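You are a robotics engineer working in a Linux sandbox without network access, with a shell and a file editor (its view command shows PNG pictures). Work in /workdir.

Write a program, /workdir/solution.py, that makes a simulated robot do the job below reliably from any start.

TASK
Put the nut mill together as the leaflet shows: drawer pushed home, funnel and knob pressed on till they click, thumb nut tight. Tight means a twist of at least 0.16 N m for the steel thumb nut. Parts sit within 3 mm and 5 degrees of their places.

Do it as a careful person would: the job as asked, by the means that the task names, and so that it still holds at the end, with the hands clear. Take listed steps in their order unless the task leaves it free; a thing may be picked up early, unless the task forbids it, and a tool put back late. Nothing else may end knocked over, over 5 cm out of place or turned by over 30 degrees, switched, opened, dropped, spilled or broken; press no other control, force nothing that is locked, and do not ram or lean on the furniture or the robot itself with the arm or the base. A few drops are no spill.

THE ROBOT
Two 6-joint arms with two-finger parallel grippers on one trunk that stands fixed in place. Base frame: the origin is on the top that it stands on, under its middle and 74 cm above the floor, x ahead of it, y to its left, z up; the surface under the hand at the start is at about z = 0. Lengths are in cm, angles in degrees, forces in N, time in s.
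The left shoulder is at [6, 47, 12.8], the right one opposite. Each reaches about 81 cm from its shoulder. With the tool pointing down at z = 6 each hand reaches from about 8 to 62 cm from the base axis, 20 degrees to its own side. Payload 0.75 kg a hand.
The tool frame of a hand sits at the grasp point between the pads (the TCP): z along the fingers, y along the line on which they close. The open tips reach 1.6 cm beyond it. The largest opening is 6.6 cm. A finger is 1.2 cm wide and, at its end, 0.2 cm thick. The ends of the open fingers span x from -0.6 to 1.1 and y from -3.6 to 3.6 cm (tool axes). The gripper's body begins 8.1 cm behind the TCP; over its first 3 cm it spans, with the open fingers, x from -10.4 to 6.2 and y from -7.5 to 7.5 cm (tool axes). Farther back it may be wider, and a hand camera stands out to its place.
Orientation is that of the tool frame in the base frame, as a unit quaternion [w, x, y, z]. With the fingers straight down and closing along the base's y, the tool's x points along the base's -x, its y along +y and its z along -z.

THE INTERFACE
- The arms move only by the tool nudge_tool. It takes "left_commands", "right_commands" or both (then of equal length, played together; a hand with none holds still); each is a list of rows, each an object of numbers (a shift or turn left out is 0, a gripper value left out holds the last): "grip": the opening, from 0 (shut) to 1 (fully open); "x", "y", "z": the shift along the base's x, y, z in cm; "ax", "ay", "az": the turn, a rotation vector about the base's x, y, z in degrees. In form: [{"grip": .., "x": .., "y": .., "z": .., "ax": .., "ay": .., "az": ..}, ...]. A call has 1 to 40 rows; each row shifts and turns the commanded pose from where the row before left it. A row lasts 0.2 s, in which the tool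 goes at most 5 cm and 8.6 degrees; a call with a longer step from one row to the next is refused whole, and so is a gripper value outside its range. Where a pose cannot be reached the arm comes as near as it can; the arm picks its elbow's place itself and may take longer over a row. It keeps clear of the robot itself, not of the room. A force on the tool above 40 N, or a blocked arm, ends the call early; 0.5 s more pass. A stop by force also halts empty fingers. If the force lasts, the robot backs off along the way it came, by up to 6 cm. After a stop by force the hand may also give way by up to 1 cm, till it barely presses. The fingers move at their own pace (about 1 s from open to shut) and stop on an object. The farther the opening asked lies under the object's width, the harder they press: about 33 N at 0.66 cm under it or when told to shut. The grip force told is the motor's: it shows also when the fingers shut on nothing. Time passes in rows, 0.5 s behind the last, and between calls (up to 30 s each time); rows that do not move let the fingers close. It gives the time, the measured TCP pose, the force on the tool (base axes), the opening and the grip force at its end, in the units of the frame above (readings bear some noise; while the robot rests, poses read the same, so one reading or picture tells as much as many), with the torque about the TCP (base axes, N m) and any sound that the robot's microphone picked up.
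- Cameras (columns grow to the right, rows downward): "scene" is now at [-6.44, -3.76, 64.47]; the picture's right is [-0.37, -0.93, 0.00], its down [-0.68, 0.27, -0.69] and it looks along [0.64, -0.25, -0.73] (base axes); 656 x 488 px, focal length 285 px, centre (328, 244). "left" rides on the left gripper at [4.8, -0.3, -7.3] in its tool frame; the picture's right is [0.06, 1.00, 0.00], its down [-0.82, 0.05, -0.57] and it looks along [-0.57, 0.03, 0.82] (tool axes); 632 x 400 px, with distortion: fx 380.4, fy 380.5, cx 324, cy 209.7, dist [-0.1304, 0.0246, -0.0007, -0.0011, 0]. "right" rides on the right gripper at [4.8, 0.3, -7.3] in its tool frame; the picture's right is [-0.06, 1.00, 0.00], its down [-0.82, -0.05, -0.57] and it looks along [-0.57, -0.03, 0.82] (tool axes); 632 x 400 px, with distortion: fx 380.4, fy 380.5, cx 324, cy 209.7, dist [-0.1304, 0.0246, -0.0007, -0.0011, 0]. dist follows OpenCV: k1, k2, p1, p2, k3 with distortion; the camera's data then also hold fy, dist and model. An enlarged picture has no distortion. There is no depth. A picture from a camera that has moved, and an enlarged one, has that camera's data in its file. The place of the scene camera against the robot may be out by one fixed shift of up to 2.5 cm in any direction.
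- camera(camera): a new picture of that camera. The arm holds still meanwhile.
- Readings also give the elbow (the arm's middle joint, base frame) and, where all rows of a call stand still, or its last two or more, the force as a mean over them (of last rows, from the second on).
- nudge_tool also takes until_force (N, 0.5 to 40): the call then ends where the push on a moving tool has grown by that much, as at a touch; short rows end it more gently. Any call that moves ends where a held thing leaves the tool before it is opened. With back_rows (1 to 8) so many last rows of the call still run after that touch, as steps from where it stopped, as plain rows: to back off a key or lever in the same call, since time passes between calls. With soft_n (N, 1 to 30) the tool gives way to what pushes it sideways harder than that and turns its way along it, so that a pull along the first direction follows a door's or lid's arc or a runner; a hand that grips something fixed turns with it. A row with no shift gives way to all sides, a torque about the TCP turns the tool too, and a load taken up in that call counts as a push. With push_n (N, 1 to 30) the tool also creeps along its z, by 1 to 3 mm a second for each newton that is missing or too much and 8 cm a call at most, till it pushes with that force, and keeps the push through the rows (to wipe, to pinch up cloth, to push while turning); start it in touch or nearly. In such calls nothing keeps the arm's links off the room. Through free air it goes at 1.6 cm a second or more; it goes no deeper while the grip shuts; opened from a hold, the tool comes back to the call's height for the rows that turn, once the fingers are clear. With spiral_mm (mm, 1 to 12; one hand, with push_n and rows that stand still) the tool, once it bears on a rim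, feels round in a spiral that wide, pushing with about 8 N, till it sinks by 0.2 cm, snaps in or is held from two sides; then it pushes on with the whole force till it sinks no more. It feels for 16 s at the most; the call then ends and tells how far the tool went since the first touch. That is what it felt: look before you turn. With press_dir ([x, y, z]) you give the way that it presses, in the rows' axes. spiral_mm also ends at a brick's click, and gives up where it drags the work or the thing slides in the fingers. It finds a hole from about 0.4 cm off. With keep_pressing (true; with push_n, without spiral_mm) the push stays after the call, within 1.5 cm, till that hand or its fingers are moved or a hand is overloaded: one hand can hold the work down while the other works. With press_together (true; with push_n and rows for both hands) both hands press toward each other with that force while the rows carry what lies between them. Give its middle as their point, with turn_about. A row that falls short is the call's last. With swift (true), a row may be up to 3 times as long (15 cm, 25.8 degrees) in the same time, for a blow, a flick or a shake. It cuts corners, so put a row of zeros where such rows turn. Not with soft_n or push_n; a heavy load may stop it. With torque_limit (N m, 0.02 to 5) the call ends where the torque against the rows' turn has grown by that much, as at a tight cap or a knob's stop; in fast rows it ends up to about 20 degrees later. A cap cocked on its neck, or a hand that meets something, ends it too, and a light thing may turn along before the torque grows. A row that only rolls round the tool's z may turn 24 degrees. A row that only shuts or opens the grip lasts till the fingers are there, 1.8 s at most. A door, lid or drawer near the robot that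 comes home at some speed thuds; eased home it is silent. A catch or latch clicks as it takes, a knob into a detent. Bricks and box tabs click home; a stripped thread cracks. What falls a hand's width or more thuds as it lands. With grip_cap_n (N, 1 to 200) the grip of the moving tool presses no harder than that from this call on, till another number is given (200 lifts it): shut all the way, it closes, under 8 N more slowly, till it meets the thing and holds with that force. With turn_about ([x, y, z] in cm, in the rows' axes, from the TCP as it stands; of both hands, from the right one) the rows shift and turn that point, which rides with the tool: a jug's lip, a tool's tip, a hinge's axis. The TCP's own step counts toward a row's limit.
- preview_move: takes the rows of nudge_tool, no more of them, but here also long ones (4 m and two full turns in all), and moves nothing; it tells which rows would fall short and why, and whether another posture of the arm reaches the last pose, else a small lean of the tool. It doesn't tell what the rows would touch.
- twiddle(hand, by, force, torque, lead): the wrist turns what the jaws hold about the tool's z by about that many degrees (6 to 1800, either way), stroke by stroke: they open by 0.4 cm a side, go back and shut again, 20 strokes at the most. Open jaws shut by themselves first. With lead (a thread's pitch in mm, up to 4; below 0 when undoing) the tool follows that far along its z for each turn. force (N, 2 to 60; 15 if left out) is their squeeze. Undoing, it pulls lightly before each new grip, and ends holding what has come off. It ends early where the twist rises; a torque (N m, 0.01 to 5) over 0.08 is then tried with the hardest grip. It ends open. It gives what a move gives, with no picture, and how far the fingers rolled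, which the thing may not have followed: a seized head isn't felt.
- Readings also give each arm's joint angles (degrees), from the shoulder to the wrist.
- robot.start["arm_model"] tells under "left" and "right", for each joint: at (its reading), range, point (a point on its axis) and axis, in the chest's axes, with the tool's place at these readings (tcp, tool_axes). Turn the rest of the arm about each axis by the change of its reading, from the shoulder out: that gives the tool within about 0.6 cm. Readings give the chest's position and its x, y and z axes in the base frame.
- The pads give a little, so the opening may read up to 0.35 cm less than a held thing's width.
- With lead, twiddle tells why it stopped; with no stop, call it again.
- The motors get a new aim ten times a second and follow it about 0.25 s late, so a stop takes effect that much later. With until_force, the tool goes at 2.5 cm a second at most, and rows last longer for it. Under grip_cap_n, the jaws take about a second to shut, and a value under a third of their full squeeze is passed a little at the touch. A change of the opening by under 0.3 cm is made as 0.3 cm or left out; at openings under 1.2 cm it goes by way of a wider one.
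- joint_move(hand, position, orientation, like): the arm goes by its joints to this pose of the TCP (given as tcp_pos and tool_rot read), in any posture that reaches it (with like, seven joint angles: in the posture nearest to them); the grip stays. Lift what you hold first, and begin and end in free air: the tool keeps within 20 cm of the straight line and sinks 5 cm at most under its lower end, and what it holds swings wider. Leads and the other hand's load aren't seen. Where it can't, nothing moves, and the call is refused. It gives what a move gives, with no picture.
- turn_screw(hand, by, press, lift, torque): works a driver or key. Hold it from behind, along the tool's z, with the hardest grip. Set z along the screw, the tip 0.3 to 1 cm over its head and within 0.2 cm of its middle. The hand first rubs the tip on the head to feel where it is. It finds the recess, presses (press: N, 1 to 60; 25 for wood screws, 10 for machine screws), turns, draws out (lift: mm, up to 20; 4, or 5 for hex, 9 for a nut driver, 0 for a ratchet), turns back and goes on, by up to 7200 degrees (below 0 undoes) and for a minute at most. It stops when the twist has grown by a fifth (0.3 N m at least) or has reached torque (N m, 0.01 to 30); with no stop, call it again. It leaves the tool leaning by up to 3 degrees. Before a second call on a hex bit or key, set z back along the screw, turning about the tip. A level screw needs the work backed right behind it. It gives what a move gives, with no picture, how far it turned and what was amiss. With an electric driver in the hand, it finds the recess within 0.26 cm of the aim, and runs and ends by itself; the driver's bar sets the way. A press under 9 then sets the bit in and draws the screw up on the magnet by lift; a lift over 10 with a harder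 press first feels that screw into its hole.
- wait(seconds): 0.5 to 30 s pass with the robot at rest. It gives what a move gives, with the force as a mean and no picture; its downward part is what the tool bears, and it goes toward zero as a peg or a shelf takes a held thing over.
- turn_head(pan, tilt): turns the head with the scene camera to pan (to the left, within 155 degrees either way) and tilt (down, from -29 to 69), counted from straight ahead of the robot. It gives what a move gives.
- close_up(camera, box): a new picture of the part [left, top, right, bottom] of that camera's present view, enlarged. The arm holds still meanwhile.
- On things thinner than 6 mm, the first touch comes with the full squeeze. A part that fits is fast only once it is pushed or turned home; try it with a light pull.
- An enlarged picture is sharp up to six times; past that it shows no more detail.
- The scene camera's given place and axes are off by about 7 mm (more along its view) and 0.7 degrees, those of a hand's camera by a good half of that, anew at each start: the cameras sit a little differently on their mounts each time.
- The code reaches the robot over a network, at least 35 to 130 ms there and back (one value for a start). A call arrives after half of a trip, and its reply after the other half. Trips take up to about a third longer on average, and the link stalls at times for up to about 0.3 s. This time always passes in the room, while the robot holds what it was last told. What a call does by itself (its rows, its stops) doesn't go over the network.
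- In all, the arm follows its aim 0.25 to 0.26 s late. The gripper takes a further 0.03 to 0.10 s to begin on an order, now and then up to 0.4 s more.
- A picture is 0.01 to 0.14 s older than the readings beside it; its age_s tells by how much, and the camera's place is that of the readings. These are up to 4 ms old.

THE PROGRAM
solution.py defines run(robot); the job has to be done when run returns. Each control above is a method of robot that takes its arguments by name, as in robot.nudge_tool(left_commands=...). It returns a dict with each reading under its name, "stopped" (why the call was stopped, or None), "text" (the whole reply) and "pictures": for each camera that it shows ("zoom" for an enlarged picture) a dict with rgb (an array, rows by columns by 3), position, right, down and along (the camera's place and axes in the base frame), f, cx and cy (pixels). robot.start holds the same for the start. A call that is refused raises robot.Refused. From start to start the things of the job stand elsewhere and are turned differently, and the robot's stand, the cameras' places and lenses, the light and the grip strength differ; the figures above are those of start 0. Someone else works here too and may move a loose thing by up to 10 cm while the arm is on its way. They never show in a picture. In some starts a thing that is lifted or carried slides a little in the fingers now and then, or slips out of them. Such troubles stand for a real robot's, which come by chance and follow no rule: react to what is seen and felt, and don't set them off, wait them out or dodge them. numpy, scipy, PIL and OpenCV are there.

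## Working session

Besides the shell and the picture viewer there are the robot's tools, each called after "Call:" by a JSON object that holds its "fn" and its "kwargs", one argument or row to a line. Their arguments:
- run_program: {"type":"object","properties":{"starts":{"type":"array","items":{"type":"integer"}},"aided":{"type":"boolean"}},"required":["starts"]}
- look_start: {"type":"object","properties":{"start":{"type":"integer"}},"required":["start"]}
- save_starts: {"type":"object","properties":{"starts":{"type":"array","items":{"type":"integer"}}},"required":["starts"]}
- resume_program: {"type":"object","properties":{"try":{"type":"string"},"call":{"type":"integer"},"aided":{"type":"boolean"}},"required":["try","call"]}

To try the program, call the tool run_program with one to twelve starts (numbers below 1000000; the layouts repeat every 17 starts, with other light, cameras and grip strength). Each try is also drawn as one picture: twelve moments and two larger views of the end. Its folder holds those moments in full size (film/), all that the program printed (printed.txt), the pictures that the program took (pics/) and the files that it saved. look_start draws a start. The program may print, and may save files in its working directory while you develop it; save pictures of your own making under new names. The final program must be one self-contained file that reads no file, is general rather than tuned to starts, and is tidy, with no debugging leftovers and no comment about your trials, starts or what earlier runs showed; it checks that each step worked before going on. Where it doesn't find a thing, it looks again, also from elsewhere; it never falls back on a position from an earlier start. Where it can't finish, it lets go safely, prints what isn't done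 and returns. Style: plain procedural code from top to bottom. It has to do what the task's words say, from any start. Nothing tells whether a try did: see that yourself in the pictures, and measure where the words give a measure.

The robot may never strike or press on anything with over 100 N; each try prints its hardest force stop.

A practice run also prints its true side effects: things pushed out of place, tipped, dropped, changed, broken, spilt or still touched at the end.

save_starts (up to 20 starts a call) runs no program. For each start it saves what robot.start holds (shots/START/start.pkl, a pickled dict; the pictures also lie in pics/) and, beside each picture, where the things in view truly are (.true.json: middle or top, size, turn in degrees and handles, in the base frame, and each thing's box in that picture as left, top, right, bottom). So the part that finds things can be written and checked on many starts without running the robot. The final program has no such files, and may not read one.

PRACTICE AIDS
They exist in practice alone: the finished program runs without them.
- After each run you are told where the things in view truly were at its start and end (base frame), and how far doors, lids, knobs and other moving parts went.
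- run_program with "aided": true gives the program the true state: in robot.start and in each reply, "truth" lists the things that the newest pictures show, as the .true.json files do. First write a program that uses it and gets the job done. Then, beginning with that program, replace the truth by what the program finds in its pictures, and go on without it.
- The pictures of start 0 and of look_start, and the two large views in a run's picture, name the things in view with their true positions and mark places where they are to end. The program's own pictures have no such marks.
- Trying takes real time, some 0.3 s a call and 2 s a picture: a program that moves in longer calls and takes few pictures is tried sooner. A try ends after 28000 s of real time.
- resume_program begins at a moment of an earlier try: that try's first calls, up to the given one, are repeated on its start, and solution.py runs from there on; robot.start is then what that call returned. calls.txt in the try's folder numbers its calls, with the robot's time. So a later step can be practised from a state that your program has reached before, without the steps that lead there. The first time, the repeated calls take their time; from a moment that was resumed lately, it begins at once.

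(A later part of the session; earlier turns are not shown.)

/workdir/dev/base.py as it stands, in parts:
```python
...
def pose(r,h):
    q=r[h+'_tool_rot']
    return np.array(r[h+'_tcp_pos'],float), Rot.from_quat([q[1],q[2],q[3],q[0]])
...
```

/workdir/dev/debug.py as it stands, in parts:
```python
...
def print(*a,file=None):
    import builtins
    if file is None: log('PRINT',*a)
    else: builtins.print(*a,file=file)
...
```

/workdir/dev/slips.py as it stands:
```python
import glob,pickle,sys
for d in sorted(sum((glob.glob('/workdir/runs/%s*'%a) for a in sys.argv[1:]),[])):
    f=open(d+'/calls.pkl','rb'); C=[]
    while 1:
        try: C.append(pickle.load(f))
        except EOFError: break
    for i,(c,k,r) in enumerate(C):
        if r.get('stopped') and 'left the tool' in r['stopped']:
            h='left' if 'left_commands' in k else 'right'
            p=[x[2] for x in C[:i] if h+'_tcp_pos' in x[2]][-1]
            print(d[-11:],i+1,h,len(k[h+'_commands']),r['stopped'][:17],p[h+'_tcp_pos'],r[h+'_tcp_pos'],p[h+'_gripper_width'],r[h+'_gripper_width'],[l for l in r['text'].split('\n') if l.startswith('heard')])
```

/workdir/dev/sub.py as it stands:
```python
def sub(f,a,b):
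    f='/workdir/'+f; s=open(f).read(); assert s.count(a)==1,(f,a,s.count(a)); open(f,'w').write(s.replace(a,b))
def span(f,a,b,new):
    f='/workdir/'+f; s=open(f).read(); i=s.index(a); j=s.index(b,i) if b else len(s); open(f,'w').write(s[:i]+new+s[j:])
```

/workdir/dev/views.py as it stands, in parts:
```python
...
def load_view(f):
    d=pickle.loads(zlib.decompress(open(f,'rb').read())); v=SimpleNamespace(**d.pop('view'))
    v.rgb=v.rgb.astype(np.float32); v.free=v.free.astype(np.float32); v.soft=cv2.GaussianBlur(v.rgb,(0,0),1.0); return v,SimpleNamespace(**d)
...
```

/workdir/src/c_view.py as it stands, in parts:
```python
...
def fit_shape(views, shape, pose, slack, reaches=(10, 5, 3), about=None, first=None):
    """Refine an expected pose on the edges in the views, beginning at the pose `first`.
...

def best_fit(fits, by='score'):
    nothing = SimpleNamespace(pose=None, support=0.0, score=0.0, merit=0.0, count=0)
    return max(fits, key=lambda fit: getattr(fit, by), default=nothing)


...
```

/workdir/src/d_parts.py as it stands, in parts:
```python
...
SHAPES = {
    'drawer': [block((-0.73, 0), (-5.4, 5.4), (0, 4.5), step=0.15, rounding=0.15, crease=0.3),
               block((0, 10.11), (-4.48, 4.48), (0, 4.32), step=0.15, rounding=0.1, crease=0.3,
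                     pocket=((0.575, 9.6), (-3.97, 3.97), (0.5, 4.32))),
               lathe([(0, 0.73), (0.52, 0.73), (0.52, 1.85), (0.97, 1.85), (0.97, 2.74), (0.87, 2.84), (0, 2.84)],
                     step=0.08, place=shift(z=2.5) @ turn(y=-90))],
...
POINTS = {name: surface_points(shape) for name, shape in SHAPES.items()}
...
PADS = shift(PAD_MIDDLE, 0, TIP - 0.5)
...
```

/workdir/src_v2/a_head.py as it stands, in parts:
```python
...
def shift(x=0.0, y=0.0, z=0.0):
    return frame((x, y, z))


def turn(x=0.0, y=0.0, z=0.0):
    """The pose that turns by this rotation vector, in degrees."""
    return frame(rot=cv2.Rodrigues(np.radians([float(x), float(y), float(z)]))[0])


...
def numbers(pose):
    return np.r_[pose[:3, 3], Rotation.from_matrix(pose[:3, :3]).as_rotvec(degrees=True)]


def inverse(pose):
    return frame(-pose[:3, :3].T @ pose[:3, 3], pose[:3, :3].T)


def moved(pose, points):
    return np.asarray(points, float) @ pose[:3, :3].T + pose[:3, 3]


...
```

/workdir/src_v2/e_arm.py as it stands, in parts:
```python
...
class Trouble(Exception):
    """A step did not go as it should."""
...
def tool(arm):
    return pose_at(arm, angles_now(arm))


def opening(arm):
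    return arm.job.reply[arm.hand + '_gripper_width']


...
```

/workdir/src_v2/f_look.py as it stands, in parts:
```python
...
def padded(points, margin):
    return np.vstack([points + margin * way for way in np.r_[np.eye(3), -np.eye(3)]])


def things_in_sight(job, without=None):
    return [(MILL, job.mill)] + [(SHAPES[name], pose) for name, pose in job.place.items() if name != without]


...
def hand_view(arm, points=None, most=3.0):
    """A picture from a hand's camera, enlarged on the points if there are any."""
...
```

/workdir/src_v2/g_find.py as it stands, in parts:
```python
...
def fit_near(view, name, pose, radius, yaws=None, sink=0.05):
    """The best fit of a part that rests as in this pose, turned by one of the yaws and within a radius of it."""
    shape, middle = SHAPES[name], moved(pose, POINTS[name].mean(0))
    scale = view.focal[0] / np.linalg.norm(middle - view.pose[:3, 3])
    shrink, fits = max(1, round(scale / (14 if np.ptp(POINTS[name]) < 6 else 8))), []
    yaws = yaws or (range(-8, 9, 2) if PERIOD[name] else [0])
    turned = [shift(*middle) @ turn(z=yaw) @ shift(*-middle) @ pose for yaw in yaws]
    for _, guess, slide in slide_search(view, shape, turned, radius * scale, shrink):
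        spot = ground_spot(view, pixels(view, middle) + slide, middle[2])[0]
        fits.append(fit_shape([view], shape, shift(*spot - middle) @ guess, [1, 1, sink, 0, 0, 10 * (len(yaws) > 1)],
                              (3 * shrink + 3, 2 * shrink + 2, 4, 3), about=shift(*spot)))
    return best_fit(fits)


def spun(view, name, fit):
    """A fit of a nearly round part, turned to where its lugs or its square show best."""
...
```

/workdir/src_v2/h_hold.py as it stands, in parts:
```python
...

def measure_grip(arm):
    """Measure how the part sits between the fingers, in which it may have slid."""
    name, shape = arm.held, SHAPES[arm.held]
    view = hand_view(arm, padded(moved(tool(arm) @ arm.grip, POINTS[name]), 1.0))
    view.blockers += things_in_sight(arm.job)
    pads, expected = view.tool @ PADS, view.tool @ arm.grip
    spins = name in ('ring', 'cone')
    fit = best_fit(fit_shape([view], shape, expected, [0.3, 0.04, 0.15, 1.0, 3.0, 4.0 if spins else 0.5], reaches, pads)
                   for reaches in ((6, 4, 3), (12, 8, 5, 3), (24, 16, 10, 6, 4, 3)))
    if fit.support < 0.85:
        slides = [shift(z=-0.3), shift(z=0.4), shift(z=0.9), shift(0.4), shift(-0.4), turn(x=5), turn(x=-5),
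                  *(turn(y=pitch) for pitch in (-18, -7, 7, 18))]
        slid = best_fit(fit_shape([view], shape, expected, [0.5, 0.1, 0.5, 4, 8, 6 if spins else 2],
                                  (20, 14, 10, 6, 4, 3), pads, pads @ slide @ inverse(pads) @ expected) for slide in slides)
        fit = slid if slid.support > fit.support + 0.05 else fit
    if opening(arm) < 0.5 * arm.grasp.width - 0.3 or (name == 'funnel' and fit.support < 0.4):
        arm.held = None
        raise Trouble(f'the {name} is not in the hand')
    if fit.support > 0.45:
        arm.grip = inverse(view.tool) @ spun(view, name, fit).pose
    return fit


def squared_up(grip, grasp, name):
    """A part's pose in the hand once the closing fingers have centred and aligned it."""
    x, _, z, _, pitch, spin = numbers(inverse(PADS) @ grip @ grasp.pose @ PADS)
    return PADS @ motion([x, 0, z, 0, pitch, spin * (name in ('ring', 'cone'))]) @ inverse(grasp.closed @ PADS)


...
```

```bash
cd /workdir && cat dev/load.py dev/t13.py; grep -h "\] grip" runs/029*/log.txt runs/03*/log.txt | awk '{print $3,$5,$6,$8,$9,$10,$11,$12,$13}' | sort | awk '{printf "%s | ", $0; if (NR%3==0) print ""}' | head -120
```

```text
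import glob,pickle,time,sys,json
for f in sorted(glob.glob('/workdir/src/*.py')): exec(compile(open(f).read(),f,'exec'))
exec(open('/workdir/dev/vis.py').read().split('\n',2)[2])
exec(open('/workdir/dev/views.py').read())
import re,collections
R=collections.defaultdict(list)
for d in sorted(glob.glob('/workdir/runs/%s*'%sys.argv[1])):
    for l in open(d+'/log.txt'):
        m=re.match(r'\[(\d+)\] fit_near (\w+) ([\d.]+) \d+ (\S+) (\S+) (\S+) (\S+)',l)
        if not m or float(m[3])<.3: continue
        v,k=load_view(d+'/v%04d.pkz'%int(m[1]))
        if k.kind!='near': continue
        p=k.pose@standing(float(m[4]),float(m[5]),float(m[7])); p[2,3]=0
        about=shift(*moved(p,POINTS[k.name].mean(0)))
        a=fit_shape([v],SHAPES[k.name],p,[1,1,.05,0,0,10*bool(PERIOD[k.name])],(9,6,4,3),about)
        b=fit_shape([v],SHAPES[k.name],p,[1,1,.3,0,0,10*bool(PERIOD[k.name])],(14,9,6,4,3),about)
        R[k.name,v.camera].append((a.support,b.support,a.pose[2,3],b.pose[2,3],np.linalg.norm((a.pose-b.pose)[:2,3])))
for k in sorted(R):
    r=np.array(R[k]); print(k,len(r),'sup min/med',r[:,0].min().round(2),np.median(r[:,0]).round(2),'->',r[:,1].min().round(2),np.median(r[:,1]).round(2),'z',np.percentile(r[:,2],[0,50,100]),'->',np.percentile(r[:,3],[0,50,100]),'dxy',r[:,4].max().round(2))
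bush 1.38 0.8 -0.10 0.01 0.23 0.43 0.04 -0.00 | bush 1.38 0.86 -0.00 -0.00 0.02 -0.28 0.03 0.00 | bush 1.39 0.79 -0.01 0.01 0.03 0.09 0.23 -0.01 | 
bush 1.39 0.81 -0.00 -0.00 0.01 -0.02 -0.04 0.00 | bush 1.39 0.83 -0.00 0.01 -0.01 0.01 0.46 0.00 | bush 1.39 0.84 -0.00 0.00 -0.06 -0.02 0.27 0.00 | 
bush 1.39 0.84 0.00 -0.00 -0.00 0.05 -0.06 -0.00 | bush 1.39 0.85 -0.00 -0.00 0.01 0.10 0.04 -0.00 | bush 1.39 0.86 -0.00 0.00 0.18 -0.11 -0.02 0.00 | 
bush 1.39 0.86 0.01 0.00 -0.02 0.03 -0.34 -0.00 | bush 1.39 0.87 0.03 -0.01 -0.05 0.29 0.75 0.00 | bush 1.39 0.92 -0.01 0.01 -0.03 -0.13 -0.04 0.01 | 
bush 1.39 0.93 -0.00 -0.00 0.00 -0.03 0.05 0.00 | bush 1.4 0.82 -0.01 0.00 0.04 0.04 0.41 -0.00 | bush 1.4 0.83 -0.00 0.00 0.00 -0.01 -0.01 0.00 | 
bush 1.4 0.84 -0.00 -0.00 0.00 -0.00 0.00 -0.00 | bush 1.4 0.84 -0.00 0.00 0.00 0.07 0.18 0.00 | bush 1.4 0.84 -0.01 -0.00 0.02 0.03 0.11 0.00 | 
bush 1.4 0.84 0.01 0.00 -0.01 0.08 -0.20 -0.00 | bush 1.4 0.84 0.01 0.00 0.44 0.11 -0.14 0.00 | bush 1.4 0.85 0.02 0.00 -0.03 0.04 0.14 0.00 | 
bush 1.4 0.85 0.03 -0.00 -0.05 0.08 0.30 -0.00 | bush 1.4 0.86 0.00 -0.00 -0.00 0.06 -0.09 0.00 | bush 1.4 0.87 -0.03 0.01 -0.02 0.00 -0.01 0.00 | 
bush 1.4 0.88 -0.01 0.01 0.02 0.01 0.36 0.00 | bush 1.41 0.79 -0.00 0.00 0.01 -0.09 -0.11 0.00 | bush 1.41 0.82 -0.00 -0.00 0.00 0.04 0.13 -0.00 | 
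bush 1.41 0.83 0.00 -0.00 -0.00 0.03 -0.20 -0.00 | bush 1.41 0.85 -0.00 0.00 0.16 0.24 0.08 -0.00 | bush 1.41 0.85 -0.01 0.00 -0.07 -0.06 0.23 0.00 | 
bush 1.41 0.85 0.01 0.01 -0.02 -0.19 0.34 -0.00 | bush 1.41 0.88 -0.01 0.00 -0.02 0.34 -0.08 0.00 | bush 1.44 0.8 0.00 -0.00 -0.01 0.04 -0.14 -0.00 | 
bush 1.44 0.8 0.03 0.02 -0.02 -0.00 0.26 -0.01 | bush 1.44 0.81 -0.03 -0.00 -0.02 0.03 0.40 -0.00 | bush 1.44 0.82 -0.03 0.00 0.00 0.04 0.27 -0.00 | 
bush 1.44 0.82 0.00 -0.00 -0.01 0.03 -0.12 0.00 | bush 1.44 0.83 0.00 0.00 -0.00 0.04 -0.16 -0.00 | bush 1.44 0.84 -0.00 0.00 0.00 0.01 -0.01 -0.00 | 
bush 1.44 0.84 -0.02 -0.01 0.00 0.12 0.33 -0.00 | bush 1.44 0.85 -0.00 0.00 0.01 -0.15 -0.12 0.00 | bush 1.44 0.85 -0.00 0.01 0.03 0.16 0.38 0.00 | 
bush 1.44 0.86 0.08 -0.01 -0.07 -0.23 0.43 0.00 | bush 1.44 0.87 0.00 0.00 -0.00 0.12 -0.17 -0.00 | bush 1.45 0.8 0.02 -0.01 -0.06 -0.59 0.37 0.00 | 
bush 1.45 0.84 0.00 0.00 -0.01 0.07 -0.17 -0.00 | bush 1.45 0.85 -0.03 0.00 0.04 0.39 0.38 -0.00 | bush 1.45 0.86 -0.01 -0.01 -0.02 0.15 0.27 -0.00 | 
bush 1.46 0.83 -0.02 0.01 0.07 0.05 0.10 0.00 | bush 1.46 0.83 -0.03 0.00 -0.02 0.01 0.19 0.00 | bush 1.46 0.86 -0.00 0.01 0.03 0.08 0.41 -0.00 | 
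bush 1.46 0.86 0.00 -0.00 -0.00 -0.01 -0.12 -0.00 | bush 1.46 0.86 0.00 -0.00 -0.01 0.03 -0.12 0.00 | bush 1.46 0.87 -0.00 -0.01 0.01 -0.01 0.53 0.00 | 
bush 1.46 0.87 -0.00 0.00 0.00 -0.00 0.03 0.00 | bush 1.46 0.87 -0.02 0.00 -0.01 0.03 0.40 -0.00 | bush 1.46 0.87 0.00 -0.00 -0.00 0.03 -0.10 -0.00 | 
bush 1.46 0.87 0.01 0.00 -0.01 0.02 -0.14 -0.00 | bush 1.46 0.93 -0.00 0.00 -0.01 0.20 0.33 -0.02 | bush 1.46 0.94 -0.00 -0.00 0.00 -0.01 0.03 0.00 | 
bush 1.47 0.84 0.00 -0.00 -0.00 0.14 -0.06 0.00 | bush 1.47 0.86 -0.02 -0.01 -0.07 -0.04 0.24 0.00 | bush 1.47 0.89 0.02 0.01 -0.00 0.20 0.18 0.01 | 
bush 1.47 0.91 -0.00 -0.00 0.00 -0.05 -0.01 -0.00 | bush 1.48 0.82 0.00 0.00 -0.00 0.06 -0.08 0.00 | bush 1.48 0.83 -0.02 0.01 0.01 0.01 0.40 -0.00 | 
bush 1.48 0.83 -0.02 0.01 0.01 0.07 0.57 0.00 | bush 1.48 0.83 -0.03 -0.00 0.02 0.06 0.32 0.00 | bush 1.48 0.83 0.00 -0.00 -0.00 0.05 -0.04 -0.00 | 
bush 1.48 0.83 0.01 0.01 -0.06 -0.01 0.29 -0.00 | bush 1.48 0.83 0.05 -0.01 -0.13 -0.18 0.20 -0.00 | bush 1.48 0.84 -0.06 -0.02 -0.06 0.19 0.09 -0.00 | 
bush 1.48 0.84 0.00 -0.00 -0.00 0.05 -0.06 0.00 | bush 1.48 0.85 -0.00 -0.00 0.00 -0.03 0.04 0.00 | bush 1.48 0.85 0.08 0.00 -0.14 -0.26 0.45 -0.00 | 
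bush 1.48 0.86 -0.00 -0.00 0.00 0.05 0.01 -0.00 | bush 1.48 0.86 0.00 -0.00 0.00 0.10 0.05 -0.00 | bush 1.48 0.87 -0.03 -0.00 -0.02 0.24 0.33 -0.00 | 
bush 1.48 0.88 -0.04 0.01 -0.00 0.03 0.47 -0.00 | bush 1.48 0.88 0.00 -0.00 -0.00 0.03 -0.07 -0.00 | bush 1.48 0.88 0.01 -0.02 -0.06 0.02 0.11 -0.00 | 
bush 1.48 0.9 0.00 0.00 -0.01 -0.04 -0.13 -0.00 | cone 1.99 0.67 -0.10 -0.01 0.00 -0.05 -0.33 -2.91 | cone 1.99 0.7 -0.06 0.02 -0.01 0.09 -0.72 -9.15 | 
cone 1.99 0.71 -0.04 0.00 -0.08 0.02 -1.05 -9.93 | cone 1.99 0.72 0.01 -0.01 -0.01 -0.00 0.15 0.86 | cone 1.99 0.73 -0.00 -0.00 0.01 0.06 0.11 0.44 | 
cone 1.99 0.74 -0.01 -0.01 0.00 0.09 -0.13 -0.56 | cone 1.99 0.75 0.02 0.01 -0.02 0.09 0.02 -5.44 | cone 1.99 0.77 0.00 0.00 -0.02 0.12 -0.61 -7.41 | 
cone 1.99 0.79 0.02 0.00 -0.05 0.11 -0.21 0.69 | cone 1.99 0.8 -0.03 0.03 -0.01 -2.12 -0.03 -8.47 | cone 1.99 0.81 0.04 0.01 -0.12 0.00 -0.38 -4.10 | 
cone 2.0 0.71 -0.04 0.01 -0.03 0.32 -0.90 -7.17 | cone 2.0 0.72 -0.01 0.01 -0.03 0.12 -0.58 -8.01 | cone 2.0 0.72 0.01 -0.01 0.02 0.01 0.43 0.15 | 
cone 2.0 0.73 0.02 -0.01 0.26 -0.19 0.47 -1.55 | cone 2.0 0.74 -0.06 -0.00 0.02 0.10 -0.68 -8.77 | cone 2.0 0.75 -0.06 0.01 -0.00 -1.62 -0.03 -7.09 | 
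cone 2.0 0.76 0.03 -0.01 -0.08 -0.03 -0.45 -2.01 | cone 2.0 0.77 -0.00 -0.00 0.01 0.05 0.11 -0.67 | cone 2.0 0.77 -0.01 0.02 0.00 -1.26 -0.88 -4.56 | 
cone 2.0 0.78 -0.06 -0.01 -0.06 -0.01 -0.86 -7.29 | cone 2.0 0.79 -0.06 -0.01 0.03 -0.07 -0.98 -8.82 | cone 2.0 0.79 0.01 -0.00 -0.01 0.10 0.27 -0.08 | 
cone 2.0 0.79 0.02 0.01 -0.00 0.09 0.31 0.38 | cone 2.0 0.8 0.00 -0.01 0.02 0.08 -0.37 -7.35 | cone 2.0 0.8 0.03 0.00 -0.06 -0.15 -0.21 -0.51 | 
cone 2.0 0.81 0.00 0.00 -0.03 0.48 -0.51 1.85 | cone 2.0 0.82 0.02 -0.03 -0.27 -0.10 -0.88 -9.64 | cone 2.0 0.82 0.02 0.01 -0.03 -0.81 0.09 -3.11 | 
cone 2.0 0.84 -0.04 0.01 0.01 1.66 -1.00 7.17 | cone 2.0 0.84 0.00 -0.00 0.14 0.16 0.11 -0.05 | cone 2.01 0.72 -0.00 -0.00 0.01 -0.03 0.04 -1.58 | 
cone 2.01 0.76 -0.00 0.01 -0.03 0.08 -0.81 -7.56 | cone 2.02 0.73 -0.01 -0.01 -0.00 -0.71 0.45 -8.12 | cone 2.02 0.82 0.02 0.00 -0.02 0.05 0.09 0.19 | 
cone 2.02 0.86 -0.05 0.02 -0.06 1.55 -1.65 7.38 | cone 2.04 0.8 0.01 -0.00 -0.02 -0.04 -0.00 -1.08 | cone 2.05 0.73 -0.03 0.00 0.04 -0.02 -0.97 -1.47 | 
cone 2.05 0.74 0.02 -0.01 -0.07 -0.05 -0.30 -2.13 | cone 2.05 0.75 -0.01 0.00 -0.06 -0.33 -0.76 -0.97 | cone 2.05 0.75 0.01 0.01 -0.01 -0.05 0.12 0.67 | 
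cone 2.05 0.77 -0.05 -0.00 0.01 0.01 -0.40 -2.03 | cone 2.07 0.74 0.01 -0.00 -0.02 -0.01 0.01 1.65 | cone 2.07 0.75 0.00 0.00 -0.06 -0.11 -0.34 -0.15 | 
cone 2.07 0.76 -0.10 0.02 0.16 -0.19 -0.34 -1.07 | cone 2.07 0.76 0.00 0.00 0.01 -0.05 0.15 -0.56 | cone 2.07 0.78 0.03 0.19 -0.01 0.38 -0.23 1.64 | 
cone 2.07 0.8 0.00 0.01 0.00 -0.13 0.17 0.26 | cone 2.07 0.8 0.02 0.00 -0.03 -0.16 -0.59 -0.83 | cone 2.07 0.81 -0.00 0.00 0.01 0.03 0.07 1.10 | 
cone 2.07 0.82 -0.00 -0.01 -0.07 -0.27 -0.49 -1.03 | cone 2.08 0.68 -0.02 -0.00 -0.01 -0.05 -0.95 -0.03 | cone 2.08 0.72 -0.02 0.01 0.07 -0.01 0.41 3.22 | 
cone 2.08 0.72 -0.04 0.01 -0.06 0.12 -0.81 0.41 | cone 2.08 0.73 -0.00 0.00 0.00 0.05 -0.01 0.25 | cone 2.08 0.75 -0.02 0.00 -0.06 0.13 -1.44 0.46 | 
cone 2.08 0.78 0.00 0.00 0.04 -0.08 -0.33 -1.11 | cone 2.08 0.78 0.01 0.01 0.02 0.04 0.55 0.26 | cone 2.08 0.79 -0.03 -0.00 -0.05 -0.16 -0.25 0.24 | 
cone 2.08 0.79 -0.03 0.01 0.08 0.15 0.26 1.19 | cone 2.08 0.8 0.02 0.01 -0.04 0.07 -0.20 2.15 | cone 2.09 0.74 -0.00 -0.01 0.01 0.01 0.07 -1.69 | 
cone 2.09 0.74 -0.03 0.01 -0.08 -0.05 -0.59 3.29 | cone 2.09 0.75 -0.06 0.00 -0.06 0.34 -0.74 -2.15 | cone 2.09 0.75 0.00 0.00 -0.01 -0.03 -0.08 0.47 | 
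cone 2.09 0.76 -0.07 -0.01 -0.01 0.44 -0.56 -0.34 | cone 2.09 0.8 0.01 -0.00 0.01 0.09 0.22 -0.17 | cone 2.09 0.81 0.04 -0.02 -0.15 -0.60 -0.53 2.78 | 
cone 2.1 0.71 -0.00 0.00 -0.03 -0.06 -0.39 0.45 | cone 2.1 0.74 -0.04 0.03 0.01 0.09 -0.67 1.87 | cone 2.14 0.69 0.01 -0.00 -0.03 0.05 -0.11 -0.51 | 
cone 2.14 0.72 -0.01 -0.00 0.02 -0.03 0.12 -3.18 | cone 2.14 0.76 -0.02 -0.00 -0.05 0.41 -0.61 -1.35 | cone 2.14 0.76 -0.03 0.00 -0.02 -0.20 -0.42 0.58 | 
cone 2.14 0.79 -0.00 -0.00 0.00 0.09 0.06 1.10 | cone 2.14 0.8 -0.01 -0.00 -0.09 -0.96 -0.95 -3.30 | cone 2.14 0.84 0.01 -0.00 -0.09 -0.02 -0.44 -0.70 | 
cone 2.14 0.85 -0.01 -0.00 0.00 -0.06 -0.12 -0.12 | cone 2.15 0.72 0.00 -0.00 0.05 0.04 -0.10 -1.52 | cone 2.15 0.77 -0.06 -0.02 -0.07 -0.44 -0.88 -2.32 | 
cone 2.15 0.79 -0.00 -0.00 0.02 0.03 0.19 -0.11 | cone 2.15 0.79 0.01 0.00 -0.00 0.06 0.31 0.76 | cone 2.15 0.8 -0.02 0.01 -0.09 -0.31 -0.75 0.45 | 
cone 2.15 0.81 -0.03 0.01 -0.06 -0.12 -0.41 0.28 | cone 2.16 0.75 -0.04 -0.00 -0.03 0.16 -0.70 -0.95 | cone 2.16 0.76 -0.00 0.00 0.01 0.02 0.21 1.43 | 
cone 2.16 0.77 -0.01 -0.00 -0.09 0.45 -0.27 -2.94 | cone 2.16 0.79 0.00 -0.00 -0.00 -0.10 -0.00 0.60 | cone 2.17 0.72 0.01 0.00 -0.03 0.05 -0.04 0.43 | 
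cone 2.17 0.77 -0.01 -0.00 -0.06 -0.28 -0.23 1.45 | crank 1.73 0.81 -0.03 0.01 0.04 1.15 2.82 -0.43 | crank 1.73 0.83 -0.11 0.01 0.16 -4.19 0.82 1.28 | 
crank 1.74 0.92 -0.01 -0.00 -0.02 -0.01 -0.12 0.04 | crank 1.74 0.94 -0.01 -0.00 0.02 0.35 -0.12 0.20 | crank 1.74 0.95 0.02 0.00 -0.02 -0.21 -0.05 -0.10 | 
crank 1.74 0.98 -0.02 0.00 0.04 -0.09 -0.33 -0.04 | crank 1.75 0.88 -0.02 -0.00 -0.00 0.08 -0.48 -0.04 | crank 1.75 0.92 0.03 0.03 -0.06 0.14 1.13 0.12 | 
crank 1.75 0.94 0.00 -0.00 -0.00 -0.13 0.08 -0.02 | crank 1.75 0.95 0.00 0.01 -0.01 -0.01 0.93 -0.08 | crank 1.76 0.9 -0.11 0.01 0.15 -0.87 -0.52 0.30 | 
crank 1.76 0.97 -0.02 -0.00 0.03 -1.04 -0.11 -0.06 | crank 2.92 0.7 -0.00 0.01 0.06 -0.17 1.19 -0.22 | crank 2.92 0.74 0.04 0.01 -0.03 -0.41 1.17 0.20 | 
crank 2.92 0.77 -0.00 0.01 -0.00 -0.03 -0.38 -0.00 | crank 2.92 0.77 -0.01 0.01 -0.00 0.25 -1.51 -0.53 | crank 2.92 0.79 -0.01 0.00 -0.03 0.09 2.63 0.09 | 
crank 2.92 0.81 0.00 0.00 -0.00 -0.04 0.02 0.23 | crank 2.93 0.72 -0.00 0.00 -0.02 0.15 1.27 0.23 | crank 2.93 0.72 0.02 -0.00 0.02 0.59 1.01 0.02 | 
crank 2.93 0.77 0.01 0.00 0.04 -0.38 -0.15 0.44 | crank 2.93 0.81 -0.06 0.01 0.05 -0.13 -0.26 0.26 | crank 2.93 0.82 -0.02 -0.02 -0.03 0.05 0.96 -0.11 | 
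crank 2.93 0.84 -0.01 0.00 -0.00 0.03 -0.13 -0.07 | crank 2.93 0.85 -0.00 0.00 -0.02 -0.21 0.93 -0.01 | crank 2.93 0.85 -0.02 -0.00 -0.01 0.23 0.86 0.23 | 
crank 2.93 0.87 -0.01 -0.01 0.00 -0.00 1.16 -0.02 | crank 2.93 0.88 0.00 -0.01 0.00 -0.08 -0.07 -0.09 | crank 2.94 0.66 0.02 0.01 0.00 0.33 0.83 -0.07 | 
crank 2.94 0.69 -0.00 0.01 0.07 -0.59 0.04 0.57 | crank 2.94 0.72 -0.00 0.00 0.01 -0.11 -0.04 -0.10 | crank 2.94 0.72 -0.02 -0.00 0.03 0.21 0.09 0.02 | 
crank 2.94 0.74 -0.00 -0.00 -0.02 0.23 0.91 0.24 | crank 2.94 0.78 -0.03 -0.00 0.03 -0.14 -1.00 0.10 | crank 2.94 0.78 -0.04 0.01 0.04 0.28 -1.65 0.30 | 
crank 2.94 0.79 -0.02 0.01 0.08 0.29 1.33 0.07 | crank 2.94 0.79 0.00 -0.00 -0.00 0.07 -2.62 0.34 | crank 2.94 0.79 0.04 0.01 -0.07 0.36 -0.30 -0.14 | 
crank 2.94 0.8 -0.02 0.01 0.05 0.13 -1.80 0.10 | crank 2.94 0.8 0.00 -0.00 0.04 0.47 0.07 -0.28 | crank 2.94 0.8 0.00 0.00 -0.03 0.01 1.32 0.01 | 
crank 2.94 0.82 -0.01 -0.00 -0.02 0.27 2.46 0.30 | crank 2.94 0.82 -0.05 -0.02 -0.04 0.78 1.22 0.21 | crank 2.94 0.83 -0.05 0.00 0.00 -0.16 1.70 0.51 | 
crank 2.94 0.84 0.00 0.00 -0.00 0.19 0.30 0.04 | crank 2.94 0.85 0.00 -0.00 -0.00 -0.09 0.01 -0.22 | crank 2.94 0.86 -0.01 -0.01 0.04 0.10 -0.03 -0.03 | 
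crank 2.94 0.86 -0.03 0.01 -0.09 0.10 0.87 0.86 | crank 2.94 0.87 -0.00 -0.00 -0.01 0.01 0.17 -0.09 | crank 2.94 0.87 -0.00 0.01 0.02 -0.05 0.88 0.23 | 
crank 2.94 0.87 -0.04 0.01 -0.05 0.23 1.02 0.19 | crank 2.94 0.88 -0.01 -0.01 0.06 -0.16 0.20 -0.06 | crank 2.94 0.88 0.00 -0.00 0.02 0.10 -0.06 -0.06 | 
crank 2.94 0.89 -0.04 0.01 -0.03 0.06 0.89 0.15 | crank 2.94 0.89 0.04 0.03 -0.05 -0.11 0.69 -0.78 | crank 2.94 0.91 -0.00 -0.01 0.01 0.09 -0.36 -0.07 | 
crank 2.94 0.91 -0.00 -0.01 0.10 -0.11 4.05 -0.39 | crank 2.94 0.93 -0.02 0.01 -0.02 -0.13 0.57 0.29 | crank 2.95 0.73 0.02 0.00 -0.05 0.38 1.28 -0.16 | 
crank 2.95 0.74 0.04 0.01 -0.01 -0.20 -0.03 0.45 | crank 2.95 0.78 -0.00 -0.00 0.00 0.20 2.09 0.25 | crank 2.95 0.8 -0.00 0.00 0.01 -0.23 -0.04 -0.23 | 
crank 2.95 0.82 0.00 -0.00 -0.03 -0.05 1.16 0.02 | crank 2.95 0.83 0.09 0.01 -0.17 0.13 -0.97 -0.55 | crank 2.95 0.9 -0.01 -0.01 0.05 -0.13 0.26 -0.07 | 
crank 2.95 0.9 -0.01 0.01 -0.07 -0.39 0.66 0.20 | drawer 1.2 0.55 -0.08 -0.09 0.10 -0.72 -2.34 -0.16 | drawer 1.2 0.62 0.05 -0.05 -0.14 0.32 2.41 0.18 | 
drawer 1.2 0.72 0.02 -0.02 0.04 0.01 -0.50 -0.09 | drawer 1.2 0.72 0.03 -0.01 -0.00 0.14 -0.38 0.03 | drawer 1.2 0.74 0.02 -0.01 -0.02 0.25 0.16 -0.02 | 
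drawer 1.2 0.74 0.03 -0.01 0.04 0.40 -0.76 0.01 | drawer 1.2 0.76 0.01 0.17 -0.02 0.58 -0.57 0.39 | drawer 1.2 0.77 -0.02 -0.14 -0.06 -0.64 0.02 -0.20 | 
drawer 1.2 0.77 0.00 -0.01 0.01 0.23 -0.11 -0.37 | drawer 1.2 0.77 0.00 -0.15 -0.02 -0.69 -0.21 -0.28 | drawer 1.2 0.77 0.03 -0.01 -0.00 0.24 -0.65 0.02 | 
drawer 1.2 0.78 0.20 0.00 -0.00 -0.02 0.74 0.25 | drawer 1.2 0.79 -0.00 -0.01 -0.00 0.30 -1.44 -0.10 | drawer 1.2 0.79 -0.00 -0.01 0.03 0.14 -0.07 -0.33 | 
drawer 1.2 0.79 -0.01 -0.01 0.01 -0.03 -0.11 0.25 | drawer 1.2 0.79 -0.01 -0.14 -0.02 -0.16 -0.11 -0.39 | drawer 1.2 0.79 -0.01 0.01 -0.00 -0.09 0.22 0.12 | 
drawer 1.2 0.79 -0.01 0.02 0.02 -0.15 0.24 0.23 | drawer 1.2 0.79 -0.02 -0.01 0.02 -0.04 -0.04 0.35 | drawer 1.2 0.79 -0.06 -0.01 0.07 0.32 -0.32 -0.41 | 
drawer 1.2 0.79 -0.21 0.19 0.27 2.82 -2.14 0.89 | drawer 1.2 0.79 0.00 -0.01 0.01 0.04 0.08 -0.33 | drawer 1.2 0.8 -0.00 0.00 0.00 -0.09 0.20 0.25 | 
drawer 1.2 0.8 -0.01 -0.00 -0.01 -0.02 0.11 -0.36 | drawer 1.2 0.8 -0.01 -0.00 -0.01 -0.13 0.13 -0.36 | drawer 1.2 0.8 -0.01 -0.01 -0.00 0.02 0.02 0.20 | 
drawer 1.2 0.8 -0.01 -0.01 -0.01 0.01 0.12 0.23 | drawer 1.2 0.8 -0.01 0.01 -0.00 -0.15 0.16 0.20 | drawer 1.2 0.8 -0.02 -0.01 0.01 -0.01 -0.03 0.19 | 
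drawer 1.2 0.8 0.01 -0.01 0.01 0.09 -0.08 -0.32 | drawer 1.2 0.8 0.01 0.00 -0.05 -0.06 0.24 -0.03 | drawer 1.2 0.8 0.03 -0.14 -0.05 -0.20 -0.21 -0.33 | 
drawer 1.2 0.81 -0.00 0.00 0.01 0.12 0.06 0.05 | drawer 1.2 0.81 -0.01 -0.00 -0.03 -0.12 0.32 -0.30 | drawer 1.2 0.81 -0.01 -0.00 0.00 0.06 0.10 0.14 | 
drawer 1.2 0.81 -0.01 -0.00 0.01 0.07 -0.09 0.18 | drawer 1.2 0.81 -0.01 -0.00 0.02 0.16 0.05 -0.36 | drawer 1.2 0.81 -0.01 -0.01 0.01 0.01 0.01 0.24 | 
drawer 1.2 0.81 -0.01 -0.02 -0.01 0.03 -0.11 0.20 | drawer 1.2 0.81 -0.01 0.00 0.00 -0.08 0.09 0.26 | drawer 1.2 0.81 -0.01 0.01 -0.04 0.02 0.34 -0.12 | 
drawer 1.2 0.81 0.00 -0.00 0.02 0.11 -0.02 -0.31 | drawer 1.2 0.81 0.01 0.01 -0.02 0.04 0.09 -0.07 | drawer 1.2 0.81 0.01 0.01 0.00 -0.25 -0.07 0.01 | 
drawer 1.2 0.81 0.03 -0.01 0.10 0.04 -1.02 0.26 | drawer 1.2 0.82 0.01 0.00 -0.02 0.03 0.09 -0.07 | drawer 1.2 0.82 0.23 -0.04 0.42 4.91 -6.74 0.44 | 
drawer 1.2 0.83 -0.00 -0.01 -0.02 -0.10 0.35 0.06 | drawer 1.2 0.83 -0.01 0.00 0.01 -0.05 0.07 0.26 | drawer 1.2 0.83 0.00 0.01 -0.03 0.02 0.20 -0.06 | 
drawer 1.2 0.83 0.01 0.01 -0.04 0.03 0.15 -0.06 | drawer 1.2 0.84 -0.03 -0.14 -0.03 -0.52 -0.00 -0.12 | drawer 1.2 0.84 -0.05 -0.16 -0.08 -0.51 0.02 -0.10 | 
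drawer 1.2 0.87 0.01 0.01 0.01 0.04 0.02 -0.00 | drawer 1.2 0.88 0.02 0.01 0.02 0.05 -0.21 -0.00 | drawer 1.2 0.89 0.01 0.01 0.00 0.01 -0.02 -0.04 | 
drawer 1.2 0.89 0.02 0.01 -0.00 0.05 -0.12 0.00 | drawer 1.21 0.74 0.02 -0.01 0.05 0.43 -0.57 0.08 | drawer 1.21 0.75 -0.02 -0.15 0.04 -0.47 -0.31 -0.17 | 
drawer 1.21 0.77 -0.05 0.15 -0.05 0.77 -0.27 0.29 | drawer 1.21 0.77 0.00 0.02 0.01 -0.51 0.16 -0.07 | drawer 1.21 0.78 -0.03 -0.13 -0.03 -0.53 0.01 -0.06 | 
drawer 1.21 0.8 0.02 -0.02 0.11 0.39 2.94 0.11 | drawer 1.21 0.82 0.01 -0.14 -0.11 -0.65 0.01 -0.16 | drawer 1.21 0.82 0.02 -0.00 -0.04 0.08 0.30 -0.05 | 
drawer 1.21 0.83 -0.04 0.00 -0.09 -0.12 1.21 -0.17 | drawer 1.21 0.84 0.03 0.16 0.17 0.20 -2.54 0.36 | drawer 1.22 0.64 0.03 -0.01 -0.04 0.01 -0.69 0.10 | 
drawer 1.22 0.67 -0.02 -0.15 -0.08 -0.22 0.14 0.16 | drawer 1.22 0.72 -0.07 -0.15 0.03 -0.54 -0.38 -0.16 | drawer 1.22 0.72 0.02 -0.02 0.06 0.52 -0.66 0.15 | 
drawer 1.22 0.73 0.01 -0.01 -0.00 0.21 0.07 0.01 | drawer 1.22 0.74 0.03 -0.01 -0.01 0.38 0.16 -0.10 | drawer 1.22 0.74 0.05 0.01 0.00 0.35 -0.04 0.44 | 
drawer 1.22 0.75 -0.05 -0.15 0.01 -0.23 -0.30 -0.17 | drawer 1.22 0.75 0.01 -0.16 -0.04 -0.83 -0.02 -0.27 | drawer 1.22 0.75 0.02 -0.02 0.11 0.43 2.37 0.20 | 
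drawer 1.22 0.76 0.02 -0.01 0.05 0.32 -0.45 0.05 | drawer 1.22 0.76 0.02 -0.02 0.06 0.50 -0.66 0.05 | drawer 1.22 0.76 0.02 -0.02 0.07 0.58 -0.64 0.10 | 
drawer 1.22 0.76 0.03 -0.01 0.05 0.34 -0.59 0.08 | drawer 1.22 0.77 -0.00 -0.13 -0.09 -0.61 -0.12 -0.11 | drawer 1.22 0.77 -0.00 -0.13 -0.10 -0.82 0.02 -0.41 | 
drawer 1.22 0.77 -0.00 0.02 -0.01 -0.22 0.33 -0.12 | drawer 1.22 0.77 -0.01 -0.14 -0.02 -0.62 -0.27 -0.07 | drawer 1.22 0.77 -0.06 0.15 -0.02 0.72 -0.33 0.47 | 
drawer 1.22 0.77 0.02 -0.14 -0.01 -0.73 0.01 -0.37 | drawer 1.22 0.77 0.03 -0.02 0.06 0.46 -0.72 0.08 | drawer 1.22 0.77 0.03 -0.02 0.06 0.51 -0.81 0.08 | 
drawer 1.22 0.79 -0.02 -0.12 -0.03 -0.44 -0.27 -0.13 | drawer 1.22 0.79 -0.02 -0.13 -0.06 -0.91 0.04 -0.29 | drawer 1.22 0.79 0.03 -0.01 -0.04 0.23 0.26 -0.06 | 
drawer 1.22 0.8 -0.02 -0.14 -0.05 0.15 -0.51 -0.01 | drawer 1.22 0.81 -0.01 -0.13 -0.10 -0.60 -0.14 -0.15 | drawer 1.22 0.83 0.01 0.02 -0.02 -0.45 -0.04 -0.17 | 
drawer 1.22 0.84 -0.04 0.13 -0.01 0.31 -0.18 -0.03 | drawer 1.23 0.77 0.01 -0.01 0.00 0.30 0.05 0.02 | drawer 1.23 0.79 0.00 0.02 0.00 -0.25 0.46 0.08 | 
drawer 1.23 0.8 0.00 -0.13 -0.06 -0.43 -0.16 -0.23 | drawer 1.23 0.81 -0.02 0.00 -0.00 -0.14 0.23 0.23 | funnel 0.18 0.81 0.01 0.00 0.44 -0.20 -0.37 0.01 | 
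funnel 0.19 0.84 0.22 0.12 0.06 0.53 -1.35 0.45 | funnel 0.2 0.64 -0.01 0.05 0.01 -0.18 -0.58 0.01 | funnel 0.2 0.67 -0.09 0.02 0.07 1.14 -0.23 0.01 | 
funnel 0.2 0.69 -0.02 -0.00 -0.01 0.08 0.15 0.00 | funnel 0.2 0.83 0.01 0.01 -0.02 -0.09 -0.07 0.02 | funnel 0.2 0.84 -0.00 0.00 -0.01 -0.19 -0.02 -0.00 | 
funnel 0.2 0.84 -0.09 0.08 0.06 0.48 0.70 -0.04 | funnel 0.2 0.84 0.24 0.13 -0.03 0.55 -1.13 0.32 | funnel 0.2 0.84 0.43 0.13 0.01 0.77 -1.34 0.58 | 
funnel 0.2 0.97 -0.00 -0.00 0.00 0.20 0.02 0.00 | funnel 0.2 0.97 0.32 -0.13 0.04 -0.62 -1.48 -0.22 | funnel 0.22 0.65 0.06 -0.02 -0.16 -0.94 -1.17 0.03 | 
funnel 0.22 0.69 0.02 -0.03 -0.09 -0.81 -1.24 0.04 | funnel 0.22 0.69 0.18 0.06 -0.02 -0.17 -1.36 0.07 | funnel 0.22 0.7 0.52 0.09 -0.10 0.41 -1.83 0.92 | 
funnel 0.22 0.83 0.24 0.14 0.01 0.41 -1.39 0.53 | funnel 0.22 0.84 -0.13 0.16 0.11 1.33 1.16 -0.22 | funnel 0.22 0.87 -0.08 0.07 0.06 0.49 0.73 -0.01 | 
funnel 0.22 0.9 0.01 -0.00 -0.01 -0.17 -0.08 0.00 | funnel 0.23 0.69 0.44 0.05 -0.04 -0.02 -2.53 0.90 | funnel 0.23 0.84 -0.07 0.07 0.05 0.42 0.38 0.09 | 
```

```bash
cd /workdir && python3 - <<'E'
exec(open('dev/sub.py').read())
sub('src/c_view.py',"def best_fit(fits, by='score'):","def best_fit(fits, by='support'):")
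sub('src/g_find.py',"""about=shift(*spot)))
    return best_fit(fits)""","""about=shift(*spot)))
    return best_fit(fits, by='merit')""")
span('src/h_hold.py','def measure_grip(arm):','def squared_up','''def fit_in_hand(view, name, grip):
    """The best fit of a held part; one that has slid in the fingers has to show clearly better."""
    shape, pads, expected = SHAPES[name], view.tool @ PADS, view.tool @ grip
    spin = 4.0 if name in ('ring', 'cone') else 0.5
    roll = 0.4 if name in ('drawer', 'crank') else 1.0
    fit = best_fit((fit_shape([view], shape, expected, [0.3, 0.04, 0.15, roll, 3.0, spin], reaches, pads)
                    for reaches in ((6, 4, 3), (12, 8, 5, 3), (24, 16, 10, 6, 4, 3))), by='score')
    if fit.support > 0.85 and fit.score > 0.5:
        return fit
    slides = [shift(z=-0.3), shift(z=0.4), shift(z=0.9), shift(0.4), shift(-0.4), turn(x=5 * roll), turn(x=-5 * roll),
              *(turn(y=pitch) for pitch in (-18, -7, 7, 18))]
    slid = best_fit((fit_shape([view], shape, expected, [0.5, 0.1, 0.5, 4 * roll ** 2, 8, spin + 1.5], (20, 14, 10, 6, 4, 3),
                               pads, pads @ slide @ inverse(pads) @ expected) for slide in slides), by='score')
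    return slid if slid.score > 1.12 * fit.score else fit


def measure_grip(arm):
    """Measure how the part sits between the fingers."""
    name = arm.held
    view = hand_view(arm, padded(moved(tool(arm) @ arm.grip, POINTS[name]), 1.0))
    view.blockers += things_in_sight(arm.job)
    fit = fit_in_hand(view, name, arm.grip)
    if opening(arm) < 0.5 * arm.grasp.width - 0.3 or (name == 'funnel' and fit.support < 0.4):
        arm.held = None
        raise Trouble(f'the {name} is not in the hand')
    if fit.support > 0.45:
        arm.grip = inverse(view.tool) @ spun(view, name, fit).pose
    return fit


''')
E
cat > dev/t14.py <<'E'
exec(open('/workdir/dev/views.py').read())
import re,collections
R=collections.defaultdict(list)
for d in sorted(sum((glob.glob('/workdir/runs/%s*'%a) for a in sys.argv[1].split(',')),[])):
    for l in open(d+'/log.txt'):
        m=re.match(r'\[(\d+)\] grip (\w+) w \S+ ([\d.]+) \d+ (.*) o',l)
        if not m or (len(sys.argv)>2 and m[2] not in sys.argv[2:]): continue
        v,k=load_view(d+'/v%04d.pkz'%int(m[1])); old=np.array(m[4].split(),float)
        f=fit_in_hand(v,k.name,k.grip); new=numbers(inverse(PADS)@inverse(v.tool)@f.pose@inverse(k.grip)@PADS)
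        dd=np.abs(new-old); R[k.name].append((f.support,f.score))
        if dd[:3].max()>.08 or dd[3:5].max()>1: print(d[-11:],m[1],k.name,m[3],old,'->','%.2f %.2f'%(f.support,f.score),new,flush=True)
for k in R: print(k,len(R[k]),np.percentile(R[k],[0,10,50,100],axis=0).T.ravel())
E
(python3 dev/t14.py 029,030,031 drawer crank funnel > /tmp/a.txt &  python3 dev/t14.py 029,030,031 bush ring cone washer nut knob > /tmp/b.txt; wait; cat /tmp/a.txt /tmp/b.txt)
```

```text
/029_start3 408 funnel 0.81 [ 0.37  0.1  -0.    0.47 -1.73  0.73] -> 0.67 0.52 [ 0.47  0.07 -0.02  0.18 -2.44  0.17]
/029_start5 616 crank 0.83 [-0.11  0.01  0.16 -4.19  0.82  1.28] -> 0.70 0.50 [-0.12  0.01  0.21 -0.15  0.27  0.27]
/029_start8 354 crank 0.82 [-0.05 -0.02 -0.04  0.78  1.22  0.21] -> 0.73 0.54 [ 0.    0.01 -0.09  0.02 -1.57 -0.13]
030_start10 406 crank 0.83 [ 0.09  0.01 -0.17  0.13 -0.97 -0.55] -> 0.72 0.60 [-0.01 -0.01 -0.05  0.12  0.34 -0.13]
030_start11 445 crank 0.87 [-0.01 -0.01  0.   -0.    1.16 -0.02] -> 0.80 0.62 [-0.01 -0.01  0.01 -0.02  0.04 -0.03]
030_start14 432 funnel 0.83 [ 0.24  0.14  0.01  0.41 -1.39  0.53] -> 0.68 0.50 [ 0.36  0.07 -0.05 -0.18 -2.29  0.15]
030_start15 362 funnel 0.97 [ 0.32 -0.13  0.04 -0.62 -1.48 -0.22] -> 0.82 0.55 [ 0.41 -0.07  0.   -0.18 -2.29 -0.15]
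031_start20 102 drawer 0.84 [ 0.03  0.16  0.17  0.2  -2.54  0.36] -> 0.82 0.56 [-0.04  0.15 -0.    0.26 -0.3   0.32]
031_start23 103 drawer 0.55 [-0.08 -0.09  0.1  -0.72 -2.34 -0.16] -> 0.63 0.35 [-0.03 -0.15 -0.09  0.12 -0.14  0.13]
031_start25 128 drawer 0.79 [-0.21  0.19  0.27  2.82 -2.14  0.89] -> 0.76 0.60 [-0.01  0.15 -0.06  0.28 -0.12  0.49]
031_start25 130 drawer 0.79 [-0.06 -0.01  0.07  0.32 -0.32 -0.41] -> 0.71 0.53 [ 0.2  -0.02 -0.22 -0.    0.98 -0.33]
031_start25 591 drawer 0.8 [ 0.01  0.   -0.05 -0.06  0.24 -0.03] -> 0.74 0.58 [ 0.15  0.   -0.15 -0.11 -1.91 -0.  ]
031_start25 684 drawer 0.79 [ 0.    0.02  0.   -0.25  0.46  0.08] -> 0.84 0.54 [ 0.04  0.03  0.09 -0.05 -0.58  0.09]
031_start25 687 drawer 0.81 [-0.01  0.01 -0.04  0.02  0.34 -0.12] -> 0.77 0.61 [ 0.13  0.   -0.15 -0.09 -1.91 -0.08]
031_start26 126 drawer 0.82 [ 0.23 -0.04  0.42  4.91 -6.74  0.44] -> 0.76 0.64 [ 0.    0.   -0.02 -0.09  0.17 -0.08]
031_start31 120 crank 0.8 [-0.02  0.01  0.05  0.13 -1.8   0.1 ] -> 0.78 0.61 [-0.03  0.    0.03  0.    1.34 -0.09]
031_start31 122 crank 0.72 [-0.02 -0.    0.03  0.21  0.09  0.02] -> 0.77 0.51 [-0.03 -0.    0.   -0.02  2.88 -0.2 ]
drawer 100 [0.61 0.73 0.79 0.89 0.35 0.52 0.55 0.66]
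crank 66 [0.66 0.72 0.81 0.97 0.5  0.56 0.62 0.77]
funnel 50 [0.55 0.66 0.83 0.97 0.38 0.46 0.54 0.68]
029_start12 415 nut 0.74 [-0.02  0.01 -0.1  -0.18 -1.03 -0.01] -> 0.73 0.48 [-0.1  -0.01  0.    0.38 -0.41  0.03]
/029_start3 385 washer 0.68 [ 0.01 -0.   -0.08  0.38 -0.37  0.03] -> 0.66 0.52 [-0.04 -0.01  0.03  0.12 -0.17  0.01]
/029_start3 387 washer 0.75 [-0.01  0.    0.11 -0.03 -0.03 -0.  ] -> 0.75 0.55 [-0.05 -0.    0.22 -0.22  0.44 -0.02]
031_start26 671 knob 0.97 [-0.06  0.    0.08 -0.3   0.21 -0.02] -> 0.87 0.61 [ 0.01 -0.   -0.01  0.11  0.03  0.01]
cone 90 [0.67 0.71 0.76 0.85 0.43 0.47 0.51 0.66]
bush 82 [0.79 0.82 0.85 0.94 0.55 0.6  0.66 0.8 ]
ring 100 [0.71 0.77 0.81 0.9  0.51 0.55 0.61 0.66]
washer 69 [0.62 0.74 0.82 0.87 0.45 0.52 0.57 0.68]
nut 69 [0.73 0.78 0.83 0.91 0.4  0.45 0.5  0.63]
knob 74 [0.78 0.85 0.89 0.97 0.54 0.6  0.68 0.89]
```

```bash
cd /workdir && python3 - <<'E'
exec(open('dev/sub.py').read())
sub('src/h_hold.py',"    return slid if slid.score > 1.12 * fit.score else fit","    return slid if slid.score > (1.0 if slid.support > fit.support + 0.1 else 1.12) * fit.score else fit")
E
python3 dev/t14.py 029,030,031 drawer funnel; python3 dev/slips.py 027 028 029 030 031; grep -h "MOVED" runs/029*/log.txt runs/03*/log.txt | grep -vE "MOVED drawer.*3.7\].*3.7\]|MOVED bush.*7.2\]" | cut -c1-100
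```

```text
031_start20 102 drawer 0.84 [ 0.03  0.16  0.17  0.2  -2.54  0.36] -> 0.82 0.56 [-0.04  0.15 -0.    0.26 -0.3   0.32]
031_start23 103 drawer 0.55 [-0.08 -0.09  0.1  -0.72 -2.34 -0.16] -> 0.63 0.35 [-0.03 -0.15 -0.09  0.12 -0.14  0.13]
031_start25 128 drawer 0.79 [-0.21  0.19  0.27  2.82 -2.14  0.89] -> 0.76 0.60 [-0.01  0.15 -0.06  0.28 -0.12  0.49]
031_start25 130 drawer 0.79 [-0.06 -0.01  0.07  0.32 -0.32 -0.41] -> 0.71 0.53 [ 0.2  -0.02 -0.22 -0.    0.98 -0.33]
031_start25 591 drawer 0.8 [ 0.01  0.   -0.05 -0.06  0.24 -0.03] -> 0.74 0.58 [ 0.15  0.   -0.15 -0.11 -1.91 -0.  ]
031_start25 684 drawer 0.79 [ 0.    0.02  0.   -0.25  0.46  0.08] -> 0.84 0.54 [ 0.04  0.03  0.09 -0.05 -0.58  0.09]
031_start25 687 drawer 0.81 [-0.01  0.01 -0.04  0.02  0.34 -0.12] -> 0.77 0.61 [ 0.13  0.   -0.15 -0.09 -1.91 -0.08]
031_start26 126 drawer 0.82 [ 0.23 -0.04  0.42  4.91 -6.74  0.44] -> 0.76 0.64 [ 0.    0.   -0.02 -0.09  0.17 -0.08]
drawer 100 [0.61 0.73 0.79 0.89 0.35 0.52 0.55 0.66]
funnel 50 [0.64 0.68 0.83 0.97 0.38 0.48 0.55 0.68]
/028_start1 93 right 6 stopped in row 6  [14.84, -10.6, 6.62] [14.82, -10.74, 12.8] 1.99 0.0 []
/028_start5 248 right 6 stopped in row 6  [15.11, 0.84, 3.5] [15.11, 0.89, 9.73] 5.54 0.0 []
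/029_start1 269 left 15 stopped in row 6  [49.47, 11.8, 10.14] [38.11, 3.7, 8.64] 5.49 0.0 []
/029_start4 212 right 2 stopped in row 2  [11.96, -9.04, 4.92] [12.29, -8.66, 4.89] 5.54 0.0 []
030_start10 197 left 6 stopped in row 5  [42.62, 13.92, 3.34] [42.47, 13.79, 9.01] 5.5 0.0 []
030_start10 474 right 19 stopped in row 9  [32.83, -34.89, 8.31] [33.31, -34.53, 24.09] 2.9 0.0 ['heard: thud']
030_start11 488 right 22 stopped in row 14 [24.82, -40.48, 8.52] [36.26, -22.04, 20.89] 2.41 0.0 ['heard: thud']
030_start13 338 right 6 stopped in row 6  [36.94, -33.65, 6.27] [36.89, -33.35, 13.03] 0.2 0.0 []
030_start16 328 right 6 stopped in row 6  [43.86, -3.64, 6.61] [43.75, -3.72, 12.3] 2.0 0.0 []
031_start29 406 right 22 stopped in row 6  [36.52, -33.67, 12.83] [37.69, -33.6, 25.94] 0.22 0.0 []
[107] MOVED nut [11.8, -16.8, 0.8] [13.8, -25.7, 0.8] tilt 0
[552] MOVED nut [18.2, -27.5, 0.8] [12.6, -22.8, 0.8] tilt 0
[553] MOVED nut [12.6, -22.8, 0.8] [11.6, -22.0, 0.8] tilt 0
[442] MOVED ring [9.3, -12.4, 4.1] [8.8, -11.9, 1.5] tilt 0
[72] MOVED knob [6.7, -21.9, 1.6] [2.6, -16.2, 1.6] tilt 0
[231] MOVED ring [46.9, 9.3, 1.5] [40.9, 9.9, 1.5] tilt 0
[85] MOVED crank [11.9, -17.3, 1.1] [4.4, -21.2, 1.1] tilt 0
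[356] MOVED cone [36.0, -16.3, 13.5] [36.0, -16.3, 12.0] tilt 0
[70] MOVED ring [44.5, -0.1, 1.5] [48.4, 6.5, 1.5] tilt 0
[284] MOVED cone [30.5, -17.9, 13.5] [30.6, -17.9, 12.0] tilt 0
[91] MOVED drawer [28.5, 0.4, 2.3] [34.1, 0.2, 2.3] tilt 0
[407] MOVED funnel [29.3, -37.5, 4.6] [28.9, -36.9, 4.6] tilt 73
```

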